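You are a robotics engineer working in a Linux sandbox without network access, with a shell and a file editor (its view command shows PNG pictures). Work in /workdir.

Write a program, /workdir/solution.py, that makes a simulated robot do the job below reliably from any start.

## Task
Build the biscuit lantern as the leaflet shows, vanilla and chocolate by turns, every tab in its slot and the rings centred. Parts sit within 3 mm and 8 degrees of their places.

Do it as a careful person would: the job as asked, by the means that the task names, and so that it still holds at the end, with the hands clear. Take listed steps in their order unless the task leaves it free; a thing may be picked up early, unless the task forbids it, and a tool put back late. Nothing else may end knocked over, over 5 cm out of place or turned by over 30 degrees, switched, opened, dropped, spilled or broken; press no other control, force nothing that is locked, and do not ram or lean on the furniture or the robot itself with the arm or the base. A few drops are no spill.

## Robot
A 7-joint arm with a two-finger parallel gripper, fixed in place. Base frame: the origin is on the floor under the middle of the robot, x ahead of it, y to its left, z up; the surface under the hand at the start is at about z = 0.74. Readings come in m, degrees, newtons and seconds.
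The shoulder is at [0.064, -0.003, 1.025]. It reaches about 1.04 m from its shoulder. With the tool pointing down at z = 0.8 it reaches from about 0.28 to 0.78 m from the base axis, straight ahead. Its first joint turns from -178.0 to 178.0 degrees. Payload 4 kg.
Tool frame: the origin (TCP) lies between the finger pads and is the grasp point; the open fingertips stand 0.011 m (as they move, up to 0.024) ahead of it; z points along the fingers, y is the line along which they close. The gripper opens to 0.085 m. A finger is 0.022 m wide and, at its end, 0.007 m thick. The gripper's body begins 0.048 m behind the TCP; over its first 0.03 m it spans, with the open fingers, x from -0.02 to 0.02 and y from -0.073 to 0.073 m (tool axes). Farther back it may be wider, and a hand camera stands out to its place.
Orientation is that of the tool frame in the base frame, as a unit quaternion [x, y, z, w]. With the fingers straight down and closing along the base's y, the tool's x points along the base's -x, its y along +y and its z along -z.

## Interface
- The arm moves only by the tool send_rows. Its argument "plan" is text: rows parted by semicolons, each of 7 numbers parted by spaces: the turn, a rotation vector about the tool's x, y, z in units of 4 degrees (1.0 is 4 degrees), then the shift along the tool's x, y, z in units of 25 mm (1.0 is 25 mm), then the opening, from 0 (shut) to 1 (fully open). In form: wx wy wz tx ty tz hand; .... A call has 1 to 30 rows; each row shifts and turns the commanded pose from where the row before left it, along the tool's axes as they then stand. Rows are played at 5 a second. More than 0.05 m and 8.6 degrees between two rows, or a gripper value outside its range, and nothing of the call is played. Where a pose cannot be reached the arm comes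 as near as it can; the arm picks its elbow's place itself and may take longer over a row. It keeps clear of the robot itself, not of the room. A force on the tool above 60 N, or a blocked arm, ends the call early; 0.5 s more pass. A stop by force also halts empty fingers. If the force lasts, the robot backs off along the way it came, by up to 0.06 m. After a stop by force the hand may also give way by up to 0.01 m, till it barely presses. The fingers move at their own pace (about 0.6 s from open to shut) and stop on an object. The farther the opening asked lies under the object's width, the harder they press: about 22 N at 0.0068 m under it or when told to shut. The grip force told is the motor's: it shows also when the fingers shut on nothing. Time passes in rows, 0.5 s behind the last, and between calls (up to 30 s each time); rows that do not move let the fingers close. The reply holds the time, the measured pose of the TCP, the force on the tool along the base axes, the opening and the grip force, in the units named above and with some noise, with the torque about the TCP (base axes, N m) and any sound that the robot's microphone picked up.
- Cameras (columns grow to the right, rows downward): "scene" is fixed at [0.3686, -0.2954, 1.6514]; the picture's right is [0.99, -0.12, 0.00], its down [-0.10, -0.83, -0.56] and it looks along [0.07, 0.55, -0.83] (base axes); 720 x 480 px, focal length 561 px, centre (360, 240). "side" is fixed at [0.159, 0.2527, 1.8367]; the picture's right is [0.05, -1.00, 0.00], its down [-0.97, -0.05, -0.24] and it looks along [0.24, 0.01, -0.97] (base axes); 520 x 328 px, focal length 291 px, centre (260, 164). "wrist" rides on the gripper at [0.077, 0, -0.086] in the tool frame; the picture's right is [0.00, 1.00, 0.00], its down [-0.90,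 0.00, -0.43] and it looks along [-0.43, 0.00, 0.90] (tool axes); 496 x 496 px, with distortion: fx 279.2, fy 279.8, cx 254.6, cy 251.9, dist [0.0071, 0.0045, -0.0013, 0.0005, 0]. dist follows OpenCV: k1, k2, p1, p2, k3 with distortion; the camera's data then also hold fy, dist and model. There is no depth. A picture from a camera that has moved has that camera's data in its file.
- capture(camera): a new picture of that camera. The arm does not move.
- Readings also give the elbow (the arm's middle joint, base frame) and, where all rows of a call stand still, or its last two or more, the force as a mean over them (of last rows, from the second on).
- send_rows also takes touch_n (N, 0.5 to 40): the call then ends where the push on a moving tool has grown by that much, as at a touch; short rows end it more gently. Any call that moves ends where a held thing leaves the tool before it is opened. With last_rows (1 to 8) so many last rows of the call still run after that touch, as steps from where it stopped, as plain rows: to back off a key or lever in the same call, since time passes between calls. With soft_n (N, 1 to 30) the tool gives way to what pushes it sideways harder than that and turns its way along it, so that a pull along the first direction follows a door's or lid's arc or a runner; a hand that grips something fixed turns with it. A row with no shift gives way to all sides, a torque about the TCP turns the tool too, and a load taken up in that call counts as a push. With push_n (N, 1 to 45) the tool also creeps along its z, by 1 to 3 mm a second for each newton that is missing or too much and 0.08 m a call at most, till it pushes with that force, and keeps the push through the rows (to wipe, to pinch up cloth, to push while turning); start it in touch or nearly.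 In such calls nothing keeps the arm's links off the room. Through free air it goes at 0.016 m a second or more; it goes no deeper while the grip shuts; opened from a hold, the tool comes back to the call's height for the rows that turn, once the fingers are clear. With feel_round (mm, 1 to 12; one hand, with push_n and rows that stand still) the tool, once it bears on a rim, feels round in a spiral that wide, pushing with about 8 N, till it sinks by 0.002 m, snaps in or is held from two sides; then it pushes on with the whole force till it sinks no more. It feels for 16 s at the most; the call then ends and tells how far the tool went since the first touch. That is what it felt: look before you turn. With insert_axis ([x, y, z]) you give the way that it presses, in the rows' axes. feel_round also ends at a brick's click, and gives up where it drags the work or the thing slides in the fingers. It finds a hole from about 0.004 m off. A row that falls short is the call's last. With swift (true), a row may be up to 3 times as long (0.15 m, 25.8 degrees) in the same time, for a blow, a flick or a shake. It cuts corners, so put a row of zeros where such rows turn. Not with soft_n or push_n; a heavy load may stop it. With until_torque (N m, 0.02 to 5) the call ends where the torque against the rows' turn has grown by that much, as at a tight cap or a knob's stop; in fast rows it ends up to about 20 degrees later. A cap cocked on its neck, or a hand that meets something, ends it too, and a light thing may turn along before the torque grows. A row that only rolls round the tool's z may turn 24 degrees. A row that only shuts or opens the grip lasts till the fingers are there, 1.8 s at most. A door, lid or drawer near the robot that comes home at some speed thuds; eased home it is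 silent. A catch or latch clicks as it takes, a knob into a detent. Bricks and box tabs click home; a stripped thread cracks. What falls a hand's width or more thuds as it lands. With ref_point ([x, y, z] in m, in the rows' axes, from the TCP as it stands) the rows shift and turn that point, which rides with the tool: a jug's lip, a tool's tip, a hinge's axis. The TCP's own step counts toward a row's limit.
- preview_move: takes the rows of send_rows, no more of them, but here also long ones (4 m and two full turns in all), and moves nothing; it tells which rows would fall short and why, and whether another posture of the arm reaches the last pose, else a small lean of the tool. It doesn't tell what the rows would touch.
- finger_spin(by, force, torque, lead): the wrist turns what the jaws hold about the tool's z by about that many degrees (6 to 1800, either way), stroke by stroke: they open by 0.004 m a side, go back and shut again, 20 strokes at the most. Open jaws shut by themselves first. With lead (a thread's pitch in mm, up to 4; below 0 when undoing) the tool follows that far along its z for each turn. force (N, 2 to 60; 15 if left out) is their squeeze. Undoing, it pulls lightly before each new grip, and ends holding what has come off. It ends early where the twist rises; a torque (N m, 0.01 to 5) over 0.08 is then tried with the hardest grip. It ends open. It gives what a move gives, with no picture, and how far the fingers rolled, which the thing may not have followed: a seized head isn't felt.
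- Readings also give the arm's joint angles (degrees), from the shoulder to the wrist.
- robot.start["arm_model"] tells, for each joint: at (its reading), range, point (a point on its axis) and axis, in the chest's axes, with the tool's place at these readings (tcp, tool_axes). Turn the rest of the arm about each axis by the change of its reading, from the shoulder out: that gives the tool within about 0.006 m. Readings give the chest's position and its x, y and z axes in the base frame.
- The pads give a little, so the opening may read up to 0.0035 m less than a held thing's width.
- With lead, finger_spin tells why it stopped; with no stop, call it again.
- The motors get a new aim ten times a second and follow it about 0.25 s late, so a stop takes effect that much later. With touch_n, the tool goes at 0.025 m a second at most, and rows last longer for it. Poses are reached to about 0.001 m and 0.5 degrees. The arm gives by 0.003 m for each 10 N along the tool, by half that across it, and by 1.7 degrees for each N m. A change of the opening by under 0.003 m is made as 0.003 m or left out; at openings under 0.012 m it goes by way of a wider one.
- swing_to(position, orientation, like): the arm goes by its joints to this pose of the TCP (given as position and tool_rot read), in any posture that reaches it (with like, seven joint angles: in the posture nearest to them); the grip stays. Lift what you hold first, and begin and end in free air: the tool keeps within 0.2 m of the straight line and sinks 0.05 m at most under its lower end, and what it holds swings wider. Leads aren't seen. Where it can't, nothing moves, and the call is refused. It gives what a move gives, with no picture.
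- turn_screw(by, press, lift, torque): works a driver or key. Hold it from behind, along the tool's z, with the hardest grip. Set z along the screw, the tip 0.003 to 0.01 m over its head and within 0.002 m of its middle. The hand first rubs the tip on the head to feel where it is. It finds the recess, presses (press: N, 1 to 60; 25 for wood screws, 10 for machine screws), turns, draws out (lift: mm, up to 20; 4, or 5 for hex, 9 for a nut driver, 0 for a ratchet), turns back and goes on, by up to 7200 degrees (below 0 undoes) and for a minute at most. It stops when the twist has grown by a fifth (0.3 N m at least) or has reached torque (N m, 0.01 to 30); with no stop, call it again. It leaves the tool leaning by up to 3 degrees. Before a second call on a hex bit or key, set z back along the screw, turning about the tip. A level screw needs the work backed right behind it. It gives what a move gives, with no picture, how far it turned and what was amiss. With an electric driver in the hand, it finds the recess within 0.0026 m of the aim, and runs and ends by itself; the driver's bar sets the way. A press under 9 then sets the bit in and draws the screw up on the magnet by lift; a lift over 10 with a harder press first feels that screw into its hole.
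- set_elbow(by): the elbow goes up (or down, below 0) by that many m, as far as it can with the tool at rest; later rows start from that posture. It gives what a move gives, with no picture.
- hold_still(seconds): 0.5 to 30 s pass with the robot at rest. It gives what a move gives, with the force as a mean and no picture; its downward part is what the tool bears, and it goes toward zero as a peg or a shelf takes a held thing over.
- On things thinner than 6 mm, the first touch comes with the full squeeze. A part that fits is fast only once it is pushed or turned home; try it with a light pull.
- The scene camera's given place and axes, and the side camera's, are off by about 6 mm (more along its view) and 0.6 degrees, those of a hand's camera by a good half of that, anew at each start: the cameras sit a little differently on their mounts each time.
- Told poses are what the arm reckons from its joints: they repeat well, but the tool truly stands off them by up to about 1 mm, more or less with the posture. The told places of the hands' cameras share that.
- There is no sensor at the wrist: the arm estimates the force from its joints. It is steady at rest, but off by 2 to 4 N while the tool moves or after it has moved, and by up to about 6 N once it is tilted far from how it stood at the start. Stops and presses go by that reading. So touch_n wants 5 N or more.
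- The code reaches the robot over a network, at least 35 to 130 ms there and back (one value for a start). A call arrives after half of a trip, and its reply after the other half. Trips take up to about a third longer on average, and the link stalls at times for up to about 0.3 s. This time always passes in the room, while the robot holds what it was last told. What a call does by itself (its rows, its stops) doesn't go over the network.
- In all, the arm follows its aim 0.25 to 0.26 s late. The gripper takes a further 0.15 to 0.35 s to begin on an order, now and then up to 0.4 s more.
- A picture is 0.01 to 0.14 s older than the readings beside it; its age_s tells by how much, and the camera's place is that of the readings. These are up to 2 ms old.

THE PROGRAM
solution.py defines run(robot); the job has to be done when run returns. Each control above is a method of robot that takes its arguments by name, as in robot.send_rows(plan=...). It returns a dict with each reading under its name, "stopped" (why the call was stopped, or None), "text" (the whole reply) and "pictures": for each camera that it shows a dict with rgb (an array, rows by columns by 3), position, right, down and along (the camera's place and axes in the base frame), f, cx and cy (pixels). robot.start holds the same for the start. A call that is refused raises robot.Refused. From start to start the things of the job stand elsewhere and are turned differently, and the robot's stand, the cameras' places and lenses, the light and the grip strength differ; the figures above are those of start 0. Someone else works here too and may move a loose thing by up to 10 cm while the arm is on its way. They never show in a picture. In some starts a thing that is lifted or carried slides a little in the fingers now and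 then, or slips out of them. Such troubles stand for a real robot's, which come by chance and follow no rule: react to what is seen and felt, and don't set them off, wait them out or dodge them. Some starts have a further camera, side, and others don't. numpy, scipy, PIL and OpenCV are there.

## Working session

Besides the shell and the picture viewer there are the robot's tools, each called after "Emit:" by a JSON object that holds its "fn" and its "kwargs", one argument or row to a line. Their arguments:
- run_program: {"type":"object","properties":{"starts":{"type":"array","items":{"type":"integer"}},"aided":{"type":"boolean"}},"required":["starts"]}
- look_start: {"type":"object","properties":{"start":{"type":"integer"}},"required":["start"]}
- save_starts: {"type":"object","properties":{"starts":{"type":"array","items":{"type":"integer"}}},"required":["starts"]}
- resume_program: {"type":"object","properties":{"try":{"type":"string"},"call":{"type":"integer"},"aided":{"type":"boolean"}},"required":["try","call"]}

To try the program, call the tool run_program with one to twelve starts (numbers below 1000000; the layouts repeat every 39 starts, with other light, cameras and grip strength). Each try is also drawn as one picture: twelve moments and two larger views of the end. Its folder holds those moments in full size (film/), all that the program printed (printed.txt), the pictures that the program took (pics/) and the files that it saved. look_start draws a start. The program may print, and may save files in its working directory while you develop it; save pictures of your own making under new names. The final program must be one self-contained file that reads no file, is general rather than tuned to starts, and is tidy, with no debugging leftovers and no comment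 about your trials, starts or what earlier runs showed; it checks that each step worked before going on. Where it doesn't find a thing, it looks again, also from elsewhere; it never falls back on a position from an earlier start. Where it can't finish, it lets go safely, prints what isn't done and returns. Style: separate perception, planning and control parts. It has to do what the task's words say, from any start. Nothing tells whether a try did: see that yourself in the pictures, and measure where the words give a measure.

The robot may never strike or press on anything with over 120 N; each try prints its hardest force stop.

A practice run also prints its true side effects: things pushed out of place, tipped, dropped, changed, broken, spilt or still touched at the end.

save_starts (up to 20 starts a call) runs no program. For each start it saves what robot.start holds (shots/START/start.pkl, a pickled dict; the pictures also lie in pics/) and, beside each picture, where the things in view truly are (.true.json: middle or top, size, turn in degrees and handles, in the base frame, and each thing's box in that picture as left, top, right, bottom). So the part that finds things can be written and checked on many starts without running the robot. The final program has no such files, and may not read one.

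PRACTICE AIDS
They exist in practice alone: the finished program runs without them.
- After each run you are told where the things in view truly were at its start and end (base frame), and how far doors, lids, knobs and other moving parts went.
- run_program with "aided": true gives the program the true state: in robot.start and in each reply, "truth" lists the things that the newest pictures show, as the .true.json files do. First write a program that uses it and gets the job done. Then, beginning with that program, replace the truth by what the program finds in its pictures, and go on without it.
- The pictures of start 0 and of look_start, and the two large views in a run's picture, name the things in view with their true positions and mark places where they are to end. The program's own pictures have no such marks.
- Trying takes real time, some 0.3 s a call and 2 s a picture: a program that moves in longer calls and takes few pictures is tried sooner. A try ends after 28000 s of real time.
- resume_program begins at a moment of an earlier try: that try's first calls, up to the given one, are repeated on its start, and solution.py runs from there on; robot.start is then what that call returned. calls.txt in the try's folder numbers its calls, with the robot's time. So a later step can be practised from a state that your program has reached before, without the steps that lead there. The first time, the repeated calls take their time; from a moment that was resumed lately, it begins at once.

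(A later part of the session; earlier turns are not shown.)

```bash
cd /workdir && ls && wc -l src/*.py hook.py && cat mk.sh && cat hook.py
```

```text
__pycache__
cal0.pkl
cal8.pkl
dev.py
ed.py
exp1.py
exp2.py
exp3.py
exp4.py
exp5.py
exp6.py
exp7.py
exp8.py
hook.py
kin.py
layouts.json
lib0.py
mk.sh
mont.py
o1.txt
o2.txt
pf.py
pics
rect.pkl
runs
shots
solution.py
src
src_bak_018
start0
sv.py
sv11.pkl
sv26.pkl
sv28.pkl
sv29.pkl
sv34.pkl
sv4.pkl
t_a.py
t_cal.py
t_col.py
t_d.py
t_f.py
t_h.py
t_h2.py
t_l.py
t_m.py
t_m2.py
t_p.py
t_r.py
t_ring.py
t_s.py
t_sh2.py
t_sh3.py
t_shapes.py
t_tr.py
truth.py
v
   107 src/a_geometry.py
   165 src/b_solids.py
   211 src/c_parts.py
   242 src/d_vision.py
   430 src/e_search.py
   337 src/f_planning.py
   130 src/g_control.py
   402 src/h_job.py
   158 hook.py
  2182 total
#!/bin/bash
# ./mk.sh            dev build;  ./mk.sh final;  ./mk.sh 012_start0/state0100.pkl;  DROP="dict(leaf=.3)" ./mk.sh
cd /workdir; cat src/*.py > solution.py
if [ "$1" != final ]; then echo "RESUME = '$1'; DROP = ${DROP:-None}" >> solution.py; cat hook.py >> solution.py; fi
python3 -m py_compile solution.py


# ---- development hooks (not part of the program)
import pickle as _pk, time as _tm, traceback as _tb, builtins as _bi, os as _os
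np.set_printoptions(precision=2, suppress=True, linewidth=200)
_G = {'n': 0, 'clock': 0, 'log': None, 'cap': 0, 'B': None, 'rec': []}
def _log(*a):
    if _G['log'] is None: _G['log'] = open(_G.get('logname', 'log.txt'), 'w')
    _bi.print('%3d %4.0f' % (_G['n'], _G['clock']), *[str(x).replace('np.float64', '').replace('np.float32', '') for x in a], file=_G['log'], flush=True)
def print(*a):
    _log('>>', *a); _bi.print(_G['n'], *a)
def _sh(p): return None if p is None else '%s y%.1f t%.1f' % ((p[:3, 3]*1e3).round(1), bearing(p[:3, 0]), tilt_of(p))
def _d(a, b): return ' '.join('%.1f' % x for x in difference(a, b)*([1e3]*3+[1]*3)).join('[]')
def _l(a, b): return _d(inverse(b)@a, np.eye(4))
def _tr(th, pose):
    T = _G.get('truth')
    if not T or pose is None: return ''
    T = T['things'] if isinstance(T, dict) else T
    key = th.kind.name.split()[-1].replace('finial', 'crescent|finial').replace('candle', 'candle|light'); m = carry(pose, th.shape.middle)
    import re
    c = [t for t in T if re.search(key, t['name']) and 'centre' in t]
    if not c: return 'T?'
    t = min(c, key=lambda t: np.linalg.norm(t['centre']-m)); e = (m-t['centre'])*1e3
    return 'T%s y%.0f t%s' % ((e@levelled(pose)[:3, :3] if tilt_of(pose) < 30 and len(th.kind.alike) == 2 else e).round(1), wrap(bearing(pose[:3, 0])-t.get('yaw', 0), 360/len(th.kind.alike)), t.get('tilt'))
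def _f(f): return '%.2f/%.2f' % (f.support, f.key)
class _Rec:
    def __init__(s, r): s.r = r; s.start = r.start; s.Refused = r.Refused
    def __getattr__(s, name):
        def f(**kw):
            try: o = getattr(s.r, name)(**kw)
            except s.r.Refused as e:
                _log('REFUSED', name, e); raise
            _G['n'] += 1; _G['clock'] = o.get('clock', _G['clock'])
            if o.get('truth') and name == 'capture': _G['truth'] = o['truth']
            if o.get('stopped'): _log('   stop', name, o['stopped'][:75], o['contact_force'], o['grip_width'], o['grasp_force'])
            if 'ound' in o.get('text', '').replace('round', '').replace('found', '') or 'hear' in o.get('text', ''): _log('   TEXT', [l for l in o['text'].split('\n') if 'ound' in l or 'hear' in l])
            hp = o.get('hardest press of base, trunk or arm so far')
            if hp != _G.get('hp'): _G['hp'] = hp; print('PRESS', hp, name)
            return o
        return f
def _wrap(cls, name, after):
    f = getattr(cls, name)
    def g(self, *a, **k):
        t = _tm.process_time(); pre = a[0].pose if a and isinstance(a[0], (Thing, Seat)) else None
        r = f(self, *a, **k); after(self, r, pre, _tm.process_time()-t, *a, **k); return r
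    setattr(cls, name, g)
_look = Arm.look
def _look2(self):
    pic = self.robot.capture(camera='wrist')['pictures']['wrist']; B = _G['B']
    v = View(pic, self.camera, self.pose, self.opening); v.n = _G['n']
    _pk.dump(dict(pic={k: x for k, x in pic.items() if k != 'rgb'}, jpg=cv2.imencode('.png', pic['rgb'])[1] if _os.path.exists('/workdir/KEEP') else None, tool=self.pose, opening=self.opening, corr=self.camera.correction,
                  truth=_G.get('truth'), casts=self.camera.casts, things=[t.pose for t in B.scene.things], table=B.scene.table, in_hand=B.in_hand,
                  lantern=[B.scene.things.index(t) for t in B.scene.lantern], load=B.move and B.scene.things.index(B.move.part)), open('v%04d.pkl' % v.n, 'wb'))
    return v
Arm.look = _look2
_fit = Scene.fit
def _fit2(self, *a, **k):
    r = _fit(self, *a, **k); _G.setdefault('fits', []).append(r[1]); _G['fits'] = _G['fits'][-4:]; return r
Scene.fit = _fit2
def _fs(n): return ' '.join(_f(f) for f in _G.pop('fits')[-n:])
_conf = Evidence.confidence
def _conf2(self, p, f):
    c = _conf(self, p, f); _G.setdefault('conf', []).append((round(c, 2), round(float(f.support), 2))); return c
Evidence.confidence = _conf2
def _pc():
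    c = _G.pop('conf', []); return c[:1]+sorted(c[1:])[::-1][:2]
_fg = Scene.fit_group
def _fg2(self, *a, **k):
    r = _fg(self, *a, **k); _G['gfit'] = r[1]; return r
Scene.fit_group = _fg2
_wrap(Scene, 'track', lambda s, r, pre, t, th, v: _log(' track', r, _fs(4), _pc(), _l(th.pose, pre), _tr(th, th.pose)))
_wrap(Scene, 'search', lambda s, r, pre, t, th, v, *a: _log(' find', th.kind.name, len(v), [(round(c, 2), _sh(p)) for c, p in r[:2]], _G.pop('conf', 0) and '', r and _tr(th, r[0][1]), '%.1fs' % t))
_wrap(Scene, 'find_base', lambda s, r, pre, t, *a: _log(' base', r, _sh(s.base.pose), _pc()))
_wrap(Scene, 'calibrate', lambda s, r, pre, t, c, *a: _log(' calib', r, _d(c.correction, np.eye(4)), _sh(s.base.pose)))
_wrap(Scene, 'find_rack', lambda s, r, pre, t, *a: _log(' rack', r, _sh(s.rack.pose)))
_wrap(Scene, 'follow', lambda s, r, pre, t, seat, *a: _log(' follow', r, _f(_G['gfit']), _l(seat.pose, pre), _tr(seat.host, seat.host.pose)))
_wrap(Scene, 'seated', lambda s, r, pre, t, p, seat, *a: _log(' seated', p.kind.name, r, _fs(2), p.pose is not None and _l(p.pose, seat.pose), _tr(p, p.pose)))
_wrap(Scene, 'fit_held', lambda s, r, pre, t, p, ih, w, v: _log(' held', _f(r[1]), _d(r[0], ih), 'dent %.1f' % ((r[1].values[6]+DENT)*1e3), '%.1fs' % t, _tr(p, v.tool@r[0])))
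_wrap(Builder, 'choose', lambda s, r, pre, t, seat, f: _log('CHOOSE', seat.kind.name, _sh(r.part.pose), 'w%.0f' % (r.grip.width*1e3), 'cost %.1f' % r.cost, 'lean %.0f/%.0f' % (180-tilt_of(r.pick), 180-tilt_of(r.goal@r.grip.tool)),
      s.kinematics.posture(r.pick)[3:].astype(int), s.kinematics.posture(r.goal@r.grip.tool)[3:].astype(int), 'HOP' if r.hop else '' if r.seat is seat else 'DETOUR', '%.1fs' % t))
_wrap(Planner, 'route', lambda s, r, pre, t, *a: (r is None or len(r) > 1 or t > 1) and _log(' route', r and [round(p[2, 3], 3) for p in r], '%.1fs' % t))
_wrap(Arm, 'settle', lambda s, r, pre, t, goal, gauge, *a: _log(' settle', _l(s.pose@inverse(goal)@gauge, gauge)))
_wrap(Arm, 'feel', lambda s, r, pre, t, goal, *a: _log(' feel', r, 'left %.1f' % (1e3*((s.pose@_G['B'].in_hand)[2, 3]-_G['B'].move.goal[2, 3])) if _G['B'].move else _d(s.pose, goal)))
_wrap(Arm, 'grip', lambda s, r, pre, t, o: _G.setdefault('g', []).append('%.1f>%.1f/%.1f' % (o*1e3, s.opening*1e3, s.squeeze)) or o == 0 and _log(' shut', _G.pop('g')[-1]))
_pinch = Arm.pinch
def _pinch2(self, *a):
    _G['g'] = []; r = _pinch(self, *a); _log(' pinch', len(_G['g'])//2, *[g for g in _G['g'][1::2] if float(g.split('/')[1]) > 0.25 or g == _G['g'][-1]]); return r
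Arm.pinch = _pinch2
_cl = Builder.check_load
def _cl2(self):
    if self.move and abs(self.arm.squeeze-_G.get('sq', 0)) > 1.5: _G['sq'] = self.arm.squeeze; _log('   load %.1f/%.1f' % (self.arm.opening*1e3, self.arm.squeeze))
    _cl(self)
Builder.check_load = _cl2
_wrap(Arm, 'swing', lambda s, r, pre, t, goal, *a: (not r or np.abs(s.angles-s.kinematics.posture(goal)).max() > 4) and _log(' swing', r, s.angles, s.kinematics.posture(goal)))
_fill = Builder.fill
def _fill2(self, seat):
    S = self.scene
    _pk.dump(dict(things=[t.pose for t in S.things], table=S.table, lantern=[S.things.index(t) for t in S.lantern], corr=self.arm.camera.correction, casts=self.arm.camera.casts, n=_G['n'],
                  seats=[(x.local, x.part and S.things.index(x.part)) for x in self.seats], angles=self.arm.angles), open('state%04d.pkl' % _G['n'], 'wb'))
    _log('==== STEP', self.seats.index(seat), seat.kind.name); _fill(self, seat)
Builder.fill = _fill2
_init = Builder.__init__
def _init2(self, robot):
    _init(self, robot); _G['B'] = self
Builder.__init__ = _init2
_build = Builder.build
def _build2(self):
    try: _build(self)
    except (Failure, Mishap): raise
    except Exception: print(_tb.format_exc()); raise
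Builder.build = _build2
# drop injection: DROP = {start-independent rule}
_swing = Arm.swing
def _swing3(self, goal, *a):
    B = _G['B']
    if DROP and B.move and B.move.seat in B.seats and distance(goal, self.pose) > 0.1:
        k = B.seats.index(B.move.seat); rng = _G.setdefault('drng', np.random.default_rng(int(abs(self.robot.start['position'][0])*1e4)))
        if k not in _G.setdefault('asked', []):
            _G['asked'].append(k)
            if rng.random() < DROP.get(B.move.part.kind.name.split()[-1], 0):
                sh = rng.uniform(0.05, 0.95); post = self.kinematics.posture(goal)
                _swing(self, self.kinematics.tool(self.angles+sh*(post-self.angles)))
                print('INJECT drop', B.move.part.kind.name, '%.2f' % sh, _sh(self.pose@B.in_hand)); o = self.asked
                self.grip(B.move.grip.release_opening); self.grip(o); return True
    return _swing(self, goal, *a)
Arm.swing = _swing3
def _restore(B, f):
    st = _pk.load(open(f, 'rb')); S = B.scene; B.seats = leaflet_steps(S)
    for t, p in zip(S.things, st['things']): t.pose = p
    S.table = st['table']; S.lantern = [S.things[i] for i in st['lantern']]; B.arm.camera.correction = st['corr']; B.arm.camera.casts = st['casts']; _G['n'] = st['n']
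    for x, (l, p) in zip(B.seats, st['seats']): x.local = l; x.part = p and S.things[p]
_run = run
def run(robot):
    global RESUME
    t0 = _tm.time()
    if RESUME == 'auto':
        import glob
        a = np.array(robot.start['joint angles'])
        RESUME = min(sorted(glob.glob('/workdir/runs/*/state*.pkl'))[::-1][:1500], key=lambda f: np.abs(_pk.load(open(f, 'rb'))['angles']-a).max().round(2))[14:]; _bi.print(RESUME)
    if RESUME:
        n = int(RESUME.split('start')[1].split('/')[0]); st0 = _pk.load(open('/workdir/shots/%d/start.pkl' % (n % 39), 'rb'))
        class R2: pass
        r = _Rec(robot); r.start = dict(robot.start); r.start['arm_model'] = st0['arm_model']; r.start.setdefault('chest position', st0['chest position'])
        if 'position' not in r.start: r.start.update(robot.hold_still(seconds=0.5))
        r.start['pictures'] = dict(st0['pictures'], wrist=robot.capture(camera='wrist')['pictures']['wrist'])
        global leaflet_steps
        _steps = leaflet_steps
        def sv(self):
            global leaflet_steps
            _restore(self, '/workdir/runs/'+RESUME); seats = self.seats; leaflet_steps = lambda s: seats
        Builder.survey = sv
        _f2 = Builder.fill; _c2 = Builder.complete
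        Builder.complete = lambda self, seats: all(x.part for x in seats) and len(seats) < 12 or _c2(self, seats)
        Builder.fill = lambda self, seat: seat.part or _f2(self, seat)
    else: r = _Rec(robot)
    try: _run(r)
    except Exception: _log(_tb.format_exc()); raise
    import resource; _log('END real %.0f cpu %.0f rss %.0f' % (_tm.time()-t0, _tm.process_time(), resource.getrusage(0).ru_maxrss/1e3))
```

```bash
cd /workdir && cat src/a*.py src/b*.py src/c*.py
```

```text
"""Builds the biscuit lantern: candle, windows, roof, rings, leaves and finial, in the leaflet's order.

Parts of this file: geometry, shapes, perception, planning, control, and the job itself.
Lengths are in metres and angles in degrees unless said otherwise; poses are 4 x 4 matrices.
"""
import contextlib
import functools
import itertools

import cv2
import numpy as np
from scipy.spatial import ConvexHull
from scipy.spatial.transform import Rotation

# ======================================================================================================================
# Geometry
# ======================================================================================================================

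MM = 0.001
UP = np.array([0.0, 0.0, 1.0])


def unit(v):
    v = np.asarray(v, float)
    return v / np.maximum(np.linalg.norm(v, axis=-1, keepdims=True), 1e-12)


def wrap(angle, period=360.0):
    return (angle + period / 2) % period - period / 2


def heading(angle):
    return np.array([np.cos(np.radians(angle)), np.sin(np.radians(angle)), 0.0])


def bearing(v):
    return float(np.degrees(np.arctan2(v[1], v[0])))


def angle_between(a, b):
    return float(np.degrees(np.arccos(np.clip(unit(a) @ unit(b), -1, 1))))


def frame(position=(0, 0, 0), axes=None):
    pose = np.eye(4)
    pose[:3, 3] = position
    if axes is not None:
        pose[:3, :3] = axes
    return pose


def shift(x=0.0, y=0.0, z=0.0):
    return frame((x, y, z))


def turn(x=0.0, y=0.0, z=0.0):
    """The pose that turns by the rotation vector (x, y, z)."""
    return frame(axes=cv2.Rodrigues(np.radians([float(x), float(y), float(z)]))[0])


def turn_of(pose):
    return Rotation.from_matrix(pose[:3, :3]).as_rotvec(degrees=True)


def inverse(pose):
    return frame(-pose[:3, :3].T @ pose[:3, 3], pose[:3, :3].T)


def carry(pose, points):
    return np.asarray(points, float) @ pose[:3, :3].T + pose[:3, 3]


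def raised(pose, height):
    return shift(z=height) @ pose


def nudged(pose, change):
    """The pose shifted by change[:3] and turned about its own origin by change[3:], both in the outer axes."""
    return frame(pose[:3, 3] + change[:3], turn(*change[3:6])[:3, :3] @ pose[:3, :3])


def difference(pose, other):
    """The change that nudges `other` into `pose`."""
    return np.r_[pose[:3, 3] - other[:3, 3], turn_of(frame(axes=pose[:3, :3] @ other[:3, :3].T))]


def distance(pose, other):
    return float(np.linalg.norm(pose[:3, 3] - other[:3, 3]))


def tilt_of(pose):
    return angle_between(pose[:3, 2], UP)


def turn_onto(a, b):
    """The shortest turn that takes direction a to direction b."""
    axis = np.cross(a, b)
    if np.linalg.norm(axis) < 1e-9:
        axis = np.cross(a, [0.6, 0.8, 0.0] if abs(a[2]) > 0.5 else UP)
    return turn(*(unit(axis) * angle_between(a, b)))


def levelled(pose):
    """The same pose with its z axis set upright."""
    return frame(pose[:3, 3], turn_onto(pose[:3, 2], UP)[:3, :3] @ pose[:3, :3])


# ======================================================================================================================
# Shapes
# ======================================================================================================================

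class Solid:
    """A lump with flat faces. A face is a list of loops: its outline, anticlockwise from outside, then its holes."""

    def __init__(self, faces):
        self.faces = [[np.asarray(loop, float) for loop in face] for face in faces]
        self.corners = np.unique(np.vstack([face[0] for face in self.faces]).round(7), axis=0)
        self.planes = np.unique(ConvexHull(self.corners).equations.round(5), axis=0)

    def moved(self, pose):
        return Solid([[carry(pose, loop) for loop in face] for face in self.faces])

    def gap(self, points):
        """How far points lie outside the solid's hull, at least."""
        return (points @ self.planes[:, :3].T + self.planes[:, 3]).max(-1)

    def hides(self, eye, points):
        """Whether the solid's hull stands between the eye and each point."""
        normals, offsets = self.planes[:, :3], self.planes[:, 3]
        slope = (points - eye) @ normals.T
        cut = -(normals @ eye + offsets) / np.where(np.abs(slope) < 1e-12, 1e-12, slope)
        enter = np.where(slope < 0, cut, 0).max(1)
        leave = np.where(slope >= 0, cut, 1).min(1)
        return enter < np.minimum(leave, 0.995)

    def marks(self, spacing):
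        """Rows of: a point on an edge, its direction, the normals left and right of it, and whether it rims a hole."""
        edges = {}
        for face in self.faces:
            normal = unit(np.cross(face[0], np.roll(face[0], -1, 0)).sum(0))
            for loop in face:
                for a, b in zip(loop, np.roll(loop, -1, 0)):
                    key = tuple(sorted((tuple(a.round(6) + 0.0), tuple(b.round(6) + 0.0))))
                    edges.setdefault(key, []).append((a, b, normal, loop is not face[0]))
        marks = []
        for sides in edges.values():
            if len(sides) == 2 and sides[0][2] @ sides[1][2] < 0.9995:
                (a, b, left, hole), (_, _, right, _) = sides
                count = int(np.linalg.norm(b - a) / spacing + 0.8)
                marks += [np.r_[a + (b - a) * (k + 0.5) / count, unit(b - a), left, right, hole] for k in range(count)]
        return np.array(marks)

    def skin(self, spacing):
        """Points spread over the faces."""
        points = [self.corners]
        for face in self.faces:
            origin = face[0][0]
            normal = unit(np.cross(face[0], np.roll(face[0], -1, 0)).sum(0))
            first = unit(face[0][1] - origin)
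            axes = np.array([first, np.cross(normal, first)])
            loops = [((loop - origin) @ axes.T / MM).astype(np.float32) for loop in face]
            low, high = loops[0].min(0), loops[0].max(0)
            counts = np.ceil((high - low) * MM / spacing).astype(int)
            for cell in np.ndindex(*counts):
                spot = low + (high - low) * (np.array(cell) + 0.5) / counts
                inside = [cv2.pointPolygonTest(loop, spot.tolist(), False) > 0 for loop in loops]
                if inside[0] and not any(inside[1:]):
                    points.append([origin + spot * MM @ axes])
        return np.vstack(points)


def walls(lower, upper):
    n = len(lower)
    return [[[lower[i], lower[(i + 1) % n], upper[(i + 1) % n], upper[i]]] for i in range(n)]


def at_height(outline, z):
    return np.c_[outline, np.full(len(outline), z)]


def circle(radius, count=32, start=0.0):
    angles = np.radians(start) + np.arange(count) * 2 * np.pi / count
    return np.c_[radius * np.cos(angles), radius * np.sin(angles)]


def rectangle(x0, x1, y0, y1):
    return np.array([[x0, y0], [x1, y0], [x1, y1], [x0, y1]], float)


def mirrored(half):
    """A symmetric outline from its right half, given from the foot up."""
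    half = np.asarray(half, float)
    return np.vstack([half, (half[half[:, 0] > 0] * [-1, 1])[::-1]])


def loft(levels):
    """A solid through (anticlockwise outline, height) pairs in mm, from the foot up."""
    loops = [at_height(outline, z) * MM for outline, z in levels]
    faces = [[loops[0][::-1]], [loops[-1]]]
    for lower, upper in zip(loops, loops[1:]):
        faces += walls(lower, upper)
    return Solid(faces)


def prism(outline, z0, z1, holes=()):
    """An upright prism, in mm. Of its holes only the rims count as edges."""
    lower, upper = at_height(outline, z0) * MM, at_height(outline, z1) * MM
    faces = [[upper], [lower[::-1]]] + walls(lower, upper)
    for hole in holes:
        top, bottom = at_height(hole[::-1], z1) * MM, at_height(hole[::-1], z0) * MM
        faces[0].append(top)
        faces[1].append(bottom[::-1])
        faces += walls(top - 0.1 * MM * UP, top) + walls(bottom, bottom + 0.1 * MM * UP)
    return Solid(faces)


def box(x0, x1, y0, y1, z0, z1):
    return prism(rectangle(x0, x1, y0, y1), z0, z1)


def lathe(profile, count=24):
    """A round solid from (radius, height) pairs in mm."""
    return loft([(circle(radius, count), z) for radius, z in profile])


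def slab(outline, thickness, holes=()):
    """An upright plate, in mm: the outline lies in x and z, the thickness along y."""
    return prism(outline, -thickness / 2, thickness / 2, holes).moved(turn(x=90))


class Shape:
    """A few solids that make one thing, its colour, and whether its edges are crisp or rounded.

    A patch is a pair of another colour and the solid within which the thing has it.
    """

    def __init__(self, solids, colour=None, spacing=1.5 * MM, crisp=True, patches=()):
        self.solids = solids
        self.colour = colour
        self.patches = list(patches)
        self.spacing = spacing
        self.crisp = crisp
        self.corners = np.vstack([solid.corners for solid in solids])
        self.middle = (self.corners.min(0) + self.corners.max(0)) / 2
        self.radius = np.linalg.norm(self.corners - self.middle, axis=1).max()

    def marks(self):
        """For each solid, the marks of those edges that no other solid covers."""
        found = []
        for solid in self.solids:
            marks = solid.marks(self.spacing)
            for other in self.solids:
                marks = marks[(other is solid) | (other.gap(marks[:, :3]) > 0.05 * MM)]
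            found.append(marks)
        return found

    def skin(self):
        return np.vstack([solid.skin(3 * self.spacing) for solid in self.solids] + [m[::2, :3] for m in self.marks])

    def gap(self, points):
        return np.min([solid.gap(points) for solid in self.solids], 0)

    def hides(self, eye, points, but=None):
        hidden = np.zeros(len(points), bool)
        for solid in self.solids:
            if solid is not but:
                hidden |= solid.hides(eye, points)
        return hidden


# The hand, in the tool's axes.

FULL_OPENING = 85 * MM
HALF_PAD = 11 * MM


def tip_ahead(opening):
    """How far the fingertips stand ahead of the TCP: they swing forward as they shut."""
    return 11 * MM + np.sqrt((57.5 * MM) ** 2 - (opening / 2 - 5.6 * MM) ** 2) - 44 * MM


@functools.cache
def fingers_at(half_millimetres):
    y, tip = half_millimetres / 4, tip_ahead(half_millimetres / 2 * MM) / MM
    finger = [box(-11, 11, y, y + 7.5, tip - 38, tip),
              loft([(rectangle(-11, 11, y + 1, y + 21), tip - 42), (rectangle(-7.5, 7.5, y + 3, y + 13.5), tip - 6.5)]),
              loft([(rectangle(-20, 20, 7, 62 + y / 3.5), -72), (rectangle(-17, 17, y + 2, y + 30), tip - 40)])]
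    return Shape(finger + [solid.moved(turn(z=180)) for solid in finger] + [box(-22, 22, -68, 68, -90, -64)])


def fingers_shape(opening):
    return fingers_at(round(min(opening, FULL_OPENING) / MM * 2))


@functools.cache
def hand_points(opening):
    return np.vstack([fingers_shape(opening).skin, WRIST.skin])


WRIST = Shape([lathe([(46, -300), (46, -95), (38, -78)], 12), box(-58, 0, -30, 30, -130, -84),
               box(30, 97, -26, 26, -126, -78), lathe([(78, -230), (78, -160)], 12)], spacing=3 * MM)
PADS_SHADE = Shape([box(-14, -2, -4, 4, -20, 20)])


class Grip:
    """A way to hold a part: the tool's pose in the part's axes, the width held, and how much it is disliked."""

    def __init__(self, tool, width, slack, cost):
        self.tool = tool
        self.width = width
        self.approach_opening = min(width + 2 * slack, FULL_OPENING)
        self.release_opening = min(width + 9 * MM, FULL_OPENING)
        self.cost = cost


def grips(closing, down, deepest, width, tilts, cost=0.0, slack=8.0):
    """Grips that close along `closing` and reach along `down` to the point `deepest` (mm), tilted by each of `tilts`."""
    closing, down = unit(closing), unit(down)
    side = np.cross(closing, down)
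    found = []
    for tilt in tilts:
        cos, sin = np.cos(np.radians(tilt)), np.sin(np.radians(tilt))
        along = down * cos + side * sin
        tips = np.array(deepest) * MM + HALF_PAD * (side * cos * np.clip(tilt / 30, -1, 1) - down * abs(sin))
        tool = frame(tips - along * tip_ahead(width * MM), np.c_[np.cross(closing, along), closing, along])
        found += [Grip(tool @ turn(z=flip), width * MM, slack * MM, cost) for flip in (0, 180)]
    return found


# The parts. Each has z up as it stands in the lantern.

class Kind:
    """A kind of thing: its shape, the turns that leave it alike, the ways it can rest flat or lean, and the ways to hold it.

    It sinks into its seat by `depth`, with `play` along its x and y; the hand keeps `berth` more away from it (all mm).
    A biscuit is brittle and is held with little more than `squeeze` (N). A flat thing is the same either way up.
    """

    def __init__(self, name, shape, turns=1, rests=(), leans=(), holds=(), depth=0, play=(1.2, 1.2), berth=0,
                 squeeze=1.6, flat=False):
        self.name = name
        self.brittle = shape.colour in FLAVOURS
        self.squeeze = squeeze
        self.flat = flat
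        self.shape = shape
        self.depth = depth * MM
        self.play = np.array(play) * MM
        self.berth = berth * MM
        self.alike = [turn(z=360 * k / turns) for k in range(turns)]
        self.rests = [np.eye(4), *rests]
        self.leans = list(leans)
        self.grips = list(holds)
        self.colours = {shape.colour, *(colour for colour, _ in shape.patches)} - {None}

    def upright(self, pose):
        """The pose, or for a flat thing that lies face down, the like pose with its face up."""
        return pose @ shift(z=2 * self.shape.middle[2]) @ turn(x=180) if self.flat and pose[2, 2] < 0 else pose

    def probes(self):
        """A few points on the thing, by colour."""
        coloured = [(self.shape.colour, solid) for solid in self.shape.solids if self.shape.colour] + self.shape.patches
        points = {colour: [] for colour in self.colours}
        for k, (colour, solid) in enumerate(coloured):
            skin = solid.skin(self.shape.radius / 12)[len(solid.corners):]
            for other, patch in coloured[k + 1:]:
                skin = skin[(other == colour) | (patch.gap(skin) > 0.5 * MM)]
            points[colour] += list(skin)
        total = sum(map(len, points.values()))
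        return [(colour, np.random.default_rng(0).permutation(found)[:12 + 70 * len(found) // total])
                for colour, found in sorted(points.items())]


FLAVOURS = ("vanilla", "chocolate")
X, Y, Z = np.eye(3)
SMALL_TILTS = (0, -8, 8, -16, 16, -24, 24, -32, 32)
LARGE_TILTS = (-40, 40, -50, 50, -60, 60)
FLAT = [turn(x=90), turn(x=-90)]
ON_EDGE = [turn(y=90), turn(y=-90)]

THIN = 6.5
SLOT_RADIUS = 48.25
WINDOW_HEIGHT = 80
BASE_THICKNESS = 12
ROOF_THICKNESS = 14
RING_THICKNESS = 11
BASE_ABOVE_TABLE = 24 * MM
TRAY_HEIGHT = 10 * MM
TAB_PLAY = (2.0, 1.0)


def hexagon(thickness, colour, patches=()):
    slot = rectangle(SLOT_RADIUS - 4.15, SLOT_RADIUS + 4.15, -13.6, 13.6)
    slots = [carry(turn(z=60 * k), at_height(slot, 0))[:, :2] for k in range(6)]
    return Shape([prism(circle(71.6, 6, 30), -thickness, 0, slots + [circle(19.55)])], colour, patches=patches)


def tab(length):
    root = rectangle(-12.5, 12.5, -THIN / 2, THIN / 2)
    return loft([(rectangle(-10.5, 10.5, -1.3, 1.3), -length), (root, 2.7 - length), (root, 0)])


def window(colour, pane):
    arch = mirrored([(12.9, 15.8), (12.9, 48.6), (9.6, 55.8), (0, 68.5)])
    body = slab(rectangle(-24, 24, 0, WINDOW_HEIGHT), THIN, [arch])
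    upper_tab = tab(6).moved(shift(z=WINDOW_HEIGHT * MM) @ turn(y=180))
    shape = Shape([body, tab(11), upper_tab], colour, patches=[(pane, slab(arch, THIN + 0.2))])
    holds = grips(Y, -Z, (0, 0, 58), THIN, SMALL_TILTS) + grips(X, -Z, (0, 0, 55), 48, SMALL_TILTS + LARGE_TILTS[:2], 2.5)
    for side in (1, -1):
        holds += grips(Y, -Z, (12 * side, 0, 56), THIN, (40 * side, 50 * side), 3)
        holds += grips(X, side * Y, (0, 2.3 * side, 58), 48, [-side * tilt for tilt in (30, 40, 50, 60)], 3)
    return Kind(colour + " window", shape, 2, FLAT + ON_EDGE, [turn(y=180)], holds, 11, TAB_PLAY)


def leaf(colour):
    shape = Shape([slab(mirrored([(16.8, 0), (16.8, 14.6), (15.9, 19), (7.9, 26.8), (0, 33.7)]), THIN), tab(7)], colour, MM)
    holds = grips(X, -Z, (0, 0, 6), 34, SMALL_TILTS) + grips(Y, -Z, (0, 0, 12), THIN, SMALL_TILTS + LARGE_TILTS[:4], 2)
    for side in (1, -1):
        holds += grips(X, -Z, (0, 5 * side, 6), 34, (0, -8 * side, -16 * side), 0.2)
        holds += grips(X, side * Y, (0, 2.3 * side, 8), 34, [-side * tilt for tilt in (30, 40, 50, 60)], 3)
    return Kind(colour + " leaf", shape, 2, FLAT + ON_EDGE, [turn(y=133), turn(y=-133)], holds, 7, TAB_PLAY)


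def ring(name, colour, radius, hole):
    outline = circle(radius * np.where(np.arange(32) % 2, 1, 0.967))
    shape = Shape([prism(outline, -RING_THICKNESS, 0, [circle(hole)])], colour, crisp=False)
    holds = [grip for tilts, cost in ((SMALL_TILTS, 0), (LARGE_TILTS, 3))
             for grip in grips(Y, -Z, (0, 0, -8.5), radius * 1.96, tilts, cost)]
    return Kind(name + " ring", shape, 16, (), [turn(x=20), turn(x=90)], holds, flat=True)


def candle():
    flame = lathe([(1.6, 31.5), (4.1, 38), (1.7, 47.1)], 12)
    shape = Shape([lathe([(17.5, 0), (18.2, 3), (18.2, 31.5)], 32), flame], "white", patches=[("gold", flame)])
    holds = grips(Y, -Z, (0, 0, 15), 36.5, SMALL_TILTS + LARGE_TILTS) + grips(Y, -Z, (-4, 0, 15), 36.5, (70, 80))
    return Kind("candle", shape, 24, FLAT[:1], [turn(x=24)], holds, 12)


def finial():
    outer, inner = np.radians(np.linspace(-90, 60.4, 14)), np.radians(np.linspace(46, -90, 12)[1:])
    half = np.vstack([np.c_[16 * np.cos(outer), 29.5 + 16 * np.sin(outer)],
                      np.c_[11.4 * np.cos(inner), 35.2 + 11.4 * np.sin(inner)]])
    shape = Shape([lathe([(3.6, -16), (4.3, -14.3), (4.3, 0)], 12), lathe([(8.6, 0), (9.2, 10.6), (7, 15)]),
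                   slab(mirrored(half.round(3)), 6.1)], "gold", MM)
    holds = grips(Y, -Z, (0, 0, 17), 6.1, SMALL_TILTS + LARGE_TILTS[:4], slack=10)
    for side, roll in itertools.product((1, -1), (0, -12, 12, -25, 25)):
        holds += grips(heading(roll), side * heading(roll + 90), (0, 2.5 * side, 29.5), 32,
                       [-side * tilt for tilt in (-25, -12, 0, 12, 30, 40, 50, 60, 70)], 3 + abs(roll) / 20)
    on_horns = [turn(x=101.5), turn(x=-101.5)]
    on_peg = [turn(x=pitch) @ turn(z=roll) for pitch, roll in ((80, 0), (80, -25), (80, 25), (75, 90))]
    return Kind("finial", shape, 2, on_horns, on_peg, holds, 16)


PLATE_RIM = [box(66, 74, -14, 14, -9, -8).moved(turn(z=60 * k)) for k in range(6)]
BASE = Kind("base", hexagon(BASE_THICKNESS - 1, "chocolate", [("blue", solid) for solid in PLATE_RIM]), 6)
PLATE = Kind("plate", Shape([prism(circle(80, 16), -24, -11)], spacing=4 * MM))
ROOF = Kind("roof", hexagon(ROOF_THICKNESS, "vanilla"), 6, holds=grips(X, -Z, (39.1, 0, -11.5), 45.5, SMALL_TILTS[:5]),
            depth=6, play=(0.6, 0.6), squeeze=2.4, flat=True)
WINDOWS = {"vanilla": window("vanilla", "red"), "chocolate": window("chocolate", "gold")}
LEAVES = {flavour: leaf(flavour) for flavour in FLAVOURS}
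RINGS = [ring("largest", "chocolate", 41, 17), ring("large", "vanilla", 35.5, 14.5),
         ring("middle", "chocolate", 28.8, 12), ring("small", "vanilla", 22, 8.8), ring("smallest", "chocolate", 14.8, 5.5)]
CANDLE = candle()
FINIAL = finial()


# The rack holds windows and leaves upright in sockets. Its y points to the back of the table, its z = 0 on the table.

RACK_ROWS = [(WINDOWS["vanilla"], 98.7), (WINDOWS["chocolate"], 33.7), (LEAVES["chocolate"], -36.3), (LEAVES["vanilla"], -96.3)]
RACK_PLACES = [(kind, shift(x * MM, y * MM, 22 * MM)) for kind, y in RACK_ROWS for x in (-85, 0, 85)]
RACK_PATCHES = [(colour, solid.moved(place)) for kind, place in RACK_PLACES
                for colour, solid in [(kind.shape.colour, kind.shape.solids[0])] + kind.shape.patches]
RACK = Kind("rack", Shape([box(-139, 139, -185, 133, 0, 10)], spacing=4 * MM, patches=RACK_PATCHES))
SOCKET = Kind("socket", Shape([prism(rectangle(-18.5, 18.5, -9, 9), -12, 0, [rectangle(-13.6, 13.6, -4.2, 4.2)])]), 2)
HOLDER = Kind("holder", Shape([prism(circle(11, 16), -22, 0, [circle(4.8, 16)])]))
HOLDER_PLACE = shift(45 * MM, -156.4 * MM, 32 * MM)
LEAFLET = Kind("leaflet", Shape([box(-201, 201, 0, 1, 0, 293).moved(turn(x=-25))], "white", 5 * MM), berth=20)
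# The rest of the table, beyond the rack, has other things on it; the hand keeps out of it.
BEYOND = Kind("beyond", Shape([box(260, 700, 38, 420, 0, 95)]))
```

```bash
cd /workdir && cat src/d*.py
```

```text
# ======================================================================================================================
# Perception: pictures and model fitting
# ======================================================================================================================

def ramp(values, low, high):
    return np.clip((values - low) / (high - low), 0, 1)


class Camera:
    """What has been learnt about one camera: the error of its told place, and its colour cast."""

    def __init__(self):
        self.correction = np.eye(4)
        self.casts = []

    def colour_maps(self, rgb):
        """How much each pixel looks like each colour of the kit, from 0 to 1, whatever the light."""
        red, green, blue = np.moveaxis(np.log(cv2.GaussianBlur(rgb, (0, 0), 1.0) + 8), -1, 0)
        light = (red + green + blue) / 3
        flavour, warmth = red - 1.8 * green + 0.8 * blue, red - blue
        lit = light > np.percentile(light, 40)
        if len(self.casts) < 9:
            self.casts.append(np.median(flavour[lit]))
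        flavour, warmth, light = flavour - np.median(self.casts), warmth - np.median(warmth[lit]), light - np.median(light[lit])
        vanilla = ramp(-flavour, 0.07, 0.17) * ramp(warmth, -0.55, -0.35)
        glossy = 0.7 * ramp(cv2.GaussianBlur(flavour, (0, 0), 1.5), 0.02, 0.08) * ramp(-light, 0.4, 0.7)
        return {"chocolate": np.maximum(ramp(flavour, 0.09, 0.2), glossy) * ramp(cv2.dilate(flavour, np.ones((5, 5))), 0.9, 0.65),
                "vanilla": vanilla,
                "gold": ramp(-flavour, 0.17, 0.37) * vanilla,
                "red": ramp(flavour, 0.45, 0.7),
                "blue": ramp(-warmth, 0.6, 1.0),
                "white": ramp(light, 0.1, 0.35) * (1 - vanilla) * ramp(warmth, 0.3, 0.1)}


class View:
    """One picture, with its camera's data and, for the hand's camera, the state of the hand."""

    def __init__(self, picture, camera=None, tool=None, opening=None):
        self.rgb = np.asarray(picture["rgb"], np.float32)
        self.size = np.array(self.rgb.shape[1::-1])
        self.focal = np.array([picture["f"], picture.get("fy", picture["f"])])
        self.centre = np.array([picture["cx"], picture["cy"]]) - 0.5
        self.lens = np.asarray(picture.get("dist", np.zeros(5)), float)
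        axes = np.c_[picture["right"], picture["down"], picture["along"]]
        self.told = frame(picture["position"], Rotation.from_matrix(axes).as_matrix())
        self.camera = camera or Camera()
        self.tool = tool
        self.opening = opening
        self.smooth = cv2.GaussianBlur(self.rgb, (0, 0), 0.6)
        self.colours = self.camera.colour_maps(self.rgb)
        self.tints = {}

    @property
    def pose(self):
        return self.told @ self.camera.correction

    def pixels(self, points):
        """Pixels of points given in the camera's axes."""
        x, y = np.moveaxis(points[..., :2] / np.maximum(points[..., 2:], 0.01), -1, 0)
        k1, k2, p1, p2, k3 = self.lens
        r2 = np.minimum(x * x + y * y, 3.0)
        scale = 1 + r2 * (k1 + r2 * (k2 + r2 * k3))
        u = x * scale + 2 * p1 * x * y + p2 * (r2 + 2 * x * x)
        v = y * scale + 2 * p2 * x * y + p1 * (r2 + 2 * y * y)
        return np.stack([u, v], -1) * self.focal + self.centre

    def project(self, points):
        return self.pixels(carry(inverse(self.pose), points))

    def rays(self, pixels):
        matrix = np.array([[self.focal[0], 0, self.centre[0]], [0, self.focal[1], self.centre[1]], [0, 0, 1]])
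        flat = cv2.undistortPoints(np.asarray(pixels, float).reshape(-1, 1, 2), matrix, self.lens).reshape(-1, 2)
        return unit(np.c_[flat, np.ones(len(flat))] @ self.pose[:3, :3].T)

    def on_level(self, pixels, z):
        """Where the rays of these pixels meet the level z."""
        rays, eye = self.rays(pixels), self.pose[:3, 3]
        return eye + rays * (z - eye[2]) / np.minimum(rays[:, 2:], -1e-3)

    def shows(self, pixels, margin=0):
        return np.all((pixels >= margin) & (pixels <= self.size - 1 - margin), axis=-1)

    def tinted(self, colours):
        """How much each pixel is at or beside any of these colours."""
        key = frozenset(colours)
        if key not in self.tints:
            self.tints[key] = cv2.dilate(np.max([self.colours[colour] for colour in colours], 0), np.ones((5, 5)))
        return self.tints[key]

    def hand(self):
        """The hand as a thing that blocks this view: a list of (shape, pose)."""
        return [] if self.tool is None else [(fingers_shape(self.opening), self.tool)]

    def silhouette(self, shape, pose):
        """The pixels that a shape covers, holes and hollows included."""
        mask = np.zeros(self.rgb.shape[:2], np.uint8)
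        for solid in shape.solids:
            corners = carry(inverse(self.pose) @ pose, solid.corners)
            if corners[:, 2].min() > 0.005:
                cv2.fillConvexPoly(mask, cv2.convexHull(self.pixels(corners).clip(-3000, 3000).round().astype(np.int32)), 1)
        return mask


def sample(image, pixels):
    flat = np.asarray(pixels, np.float32).reshape(-1, 2)
    rows = -(-len(flat) // 1000)
    grid = np.resize(flat, (rows, 1000, 2))
    values = cv2.remap(image, grid, None, cv2.INTER_LINEAR, borderMode=cv2.BORDER_REPLICATE)
    return values.reshape((rows * 1000,) + image.shape[2:])[:len(flat)].reshape(pixels.shape[:-1] + image.shape[2:])


def in_sight(view, points, blockers):
    """Which points (base frame) the view shows past the blockers, a list of (shape, pose)."""
    eye = view.pose[:3, 3]
    local = carry(inverse(view.pose), points)
    seen = (local[:, 2] > 0.02) & view.shows(view.pixels(local), 4)
    rays = unit(points - eye)
    for shape, pose in blockers:
        middle = carry(pose, shape.middle) - eye
        near = seen & (middle @ middle - (rays @ middle) ** 2 < shape.radius ** 2)
        if near.any():
            back = inverse(pose)
            seen[near] = ~shape.hides(carry(back, eye), carry(back, points[near]))
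    return seen


def outline_marks(view, shape, pose, blockers, creases):
    """The shape's edge marks that the view should show: points, directions, and which of them lie on its outline."""
    eye = carry(inverse(pose), view.pose[:3, 3])
    found = []
    for solid, marks in zip(shape.solids, shape.marks):
        points, along, left, right, hole = np.split(marks, (3, 6, 9, 12), 1)
        towards = unit(eye - points)
        facing = np.c_[(left * towards).sum(1), (right * towards).sum(1)]
        rim = facing[:, 0] * facing[:, 1] < 0
        sharp = (left * right).sum(1) < 0.6
        keep = rim | (sharp & (facing.min(1) > 0.12) & creases & shape.crisp)
        keep &= ~sharp | (np.where(hole[:, 0], facing[:, 0], facing.max(1)) > 0.12)
        keep &= np.abs((along * towards).sum(1)) < 0.95
        keep[keep] = ~shape.hides(eye, points[keep], but=solid)
        found.append(np.c_[points, along * np.where(facing[:, :1] > 0, 1, -1), rim][keep])
    found = np.vstack(found)
    found = found[in_sight(view, carry(pose, found[:, :3]), blockers)]
    return found[:, :3], found[:, 3:6], found[:, 6] > 0


class Sighting:
    """The edges of one shape in one view: where the model puts them and where the picture has them."""

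    def __init__(self, view, shape, pose, blockers, reach):
        self.view = view
        self.points, along, self.rim = outline_marks(view, shape, pose, blockers, creases=reach < 5)
        self.count = len(self.points)
        if self.count:
            self._search(shape, pose, along, reach)

    def _search(self, shape, pose, along, reach):
        view, step = self.view, 0.5
        self.expected = view.project(carry(pose, self.points))
        tangent = unit(view.project(carry(pose, self.points + along * 0.1 * MM)) - self.expected)
        self.normal = np.c_[-tangent[:, 1], tangent[:, 0]]
        offsets = np.arange(-reach - 3, reach + 3.01, step)
        line = self.expected[:, None] + offsets[:, None] * self.normal[:, None]
        profile = np.mean([sample(view.smooth, line + side * tangent[:, None]) for side in (-1, 0, 1)], 0)
        contrast = np.linalg.norm(np.gradient(profile, step, axis=1), axis=2)
        merit = np.minimum(contrast / (profile.mean(2) + 30) / 0.08, 4) ** 0.5
        self.bounds = np.zeros(0)
        if shape.colour:
            inside = sample(view.colours[shape.colour], line)
            for colour, solid in shape.patches:
                if solid in shape.solids and (on := solid.gap(self.points) < 0.1 * MM).any():
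                    inside[on] = sample(view.colours[colour], line[on])
            drop = np.roll(inside, 4, 1) - np.roll(inside, -4, 1)
            self.bounds = drop[self.rim, len(offsets) // 2]
            merit *= np.where(self.rim[:, None], np.clip(0.35 + drop, 0.05, 1), 0.5)
        peak = (contrast >= np.roll(contrast, 1, 1)) & (contrast > np.roll(contrast, -1, 1)) & (contrast > 1.5)
        merit *= peak & (np.abs(offsets) <= reach)
        best = (merit * np.exp(-0.5 * (offsets / (0.7 * reach)) ** 2)).argmax(1).clip(1, len(offsets) - 2)
        rows = np.arange(self.count)
        before, at, after = (contrast[rows, best + k] for k in (-1, 0, 1))
        fine = np.clip(0.5 * (before - after) / np.minimum(before - 2 * at + after, -1e-6), -0.5, 0.5)
        self.offset = offsets[best] + fine * step
        self.weight = np.minimum(merit[rows, best], 1.0)

    def errors(self, placing):
        """How far (px) the found edges lie outside the model's, were the shape at `placing` in the camera's axes."""
        moved = self.view.pixels(carry(placing, self.points)) - self.expected
        return self.offset - (moved * self.normal).sum(1)


class Fit:
    """The result of an alignment, with three measures from 0 to 1.

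    support is the share of the models' edges that the pictures bear out; key is the same, but with each edge counted by
    how much the result rests on it; outline tells how sharply the things' colours end where their outlines should be.
    """

    def __init__(self, values, support=0.0, key=0.0, outline=0.0):
        self.values = values
        self.support = support
        self.key = key
        self.outline = outline


def align(subjects, spread, reaches):
    """Finds the values that lay the models' edges on the pictures' edges.

    subjects(values) lists (view, shape, pose, blockers); spread is how far each value may be from zero.
    """
    spread = np.asarray(spread, float)
    values = np.zeros(len(spread))

    def placings(at):
        return [inverse(view.pose) @ pose for view, _, pose, _ in subjects(at)]

    for reach in reaches:
        sightings = [Sighting(*subject, reach) for subject in subjects(values)]
        used = [k for k, sighting in enumerate(sightings) if sighting.count]
        if not used:
            return Fit(values)

        def errors(at):
            placed = placings(at)
            return np.concatenate([sightings[k].errors(placed[k]) for k in used])

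        weight = np.concatenate([sightings[k].weight for k in used])
        base = errors(values)
        slopes = np.array([(base - errors(values + step)) / 1e-3 for step in np.diag(spread) * 1e-3]).T
        change = np.zeros(len(values))
        for scale in np.geomspace(reach, max(reach / 5, 0.5), 6):
            left = base - slopes @ change
            trust = weight / (1 + (left / scale) ** 2) ** 2 / (4 * max(scale, 0.5) ** 2)
            system = slopes.T @ (slopes * trust[:, None]) + np.eye(len(values))
            change = np.linalg.solve(system, slopes.T @ (trust * base) - values / spread)
        values = values + change * spread
    borne_out = np.exp(-(errors(values) / 1.2) ** 2) * ramp(weight, 0.05, 0.3)
    bounds = np.concatenate([sightings[k].bounds for k in used])
    leverage = (slopes * np.linalg.solve(slopes.T @ slopes + np.eye(len(values)), slopes.T).T).sum(1) + 1e-9
    return Fit(values, borne_out.sum() / max(len(borne_out), 60), borne_out @ leverage / leverage.sum(),
               max(bounds.sum(), 0) / max(len(bounds), 40))
```

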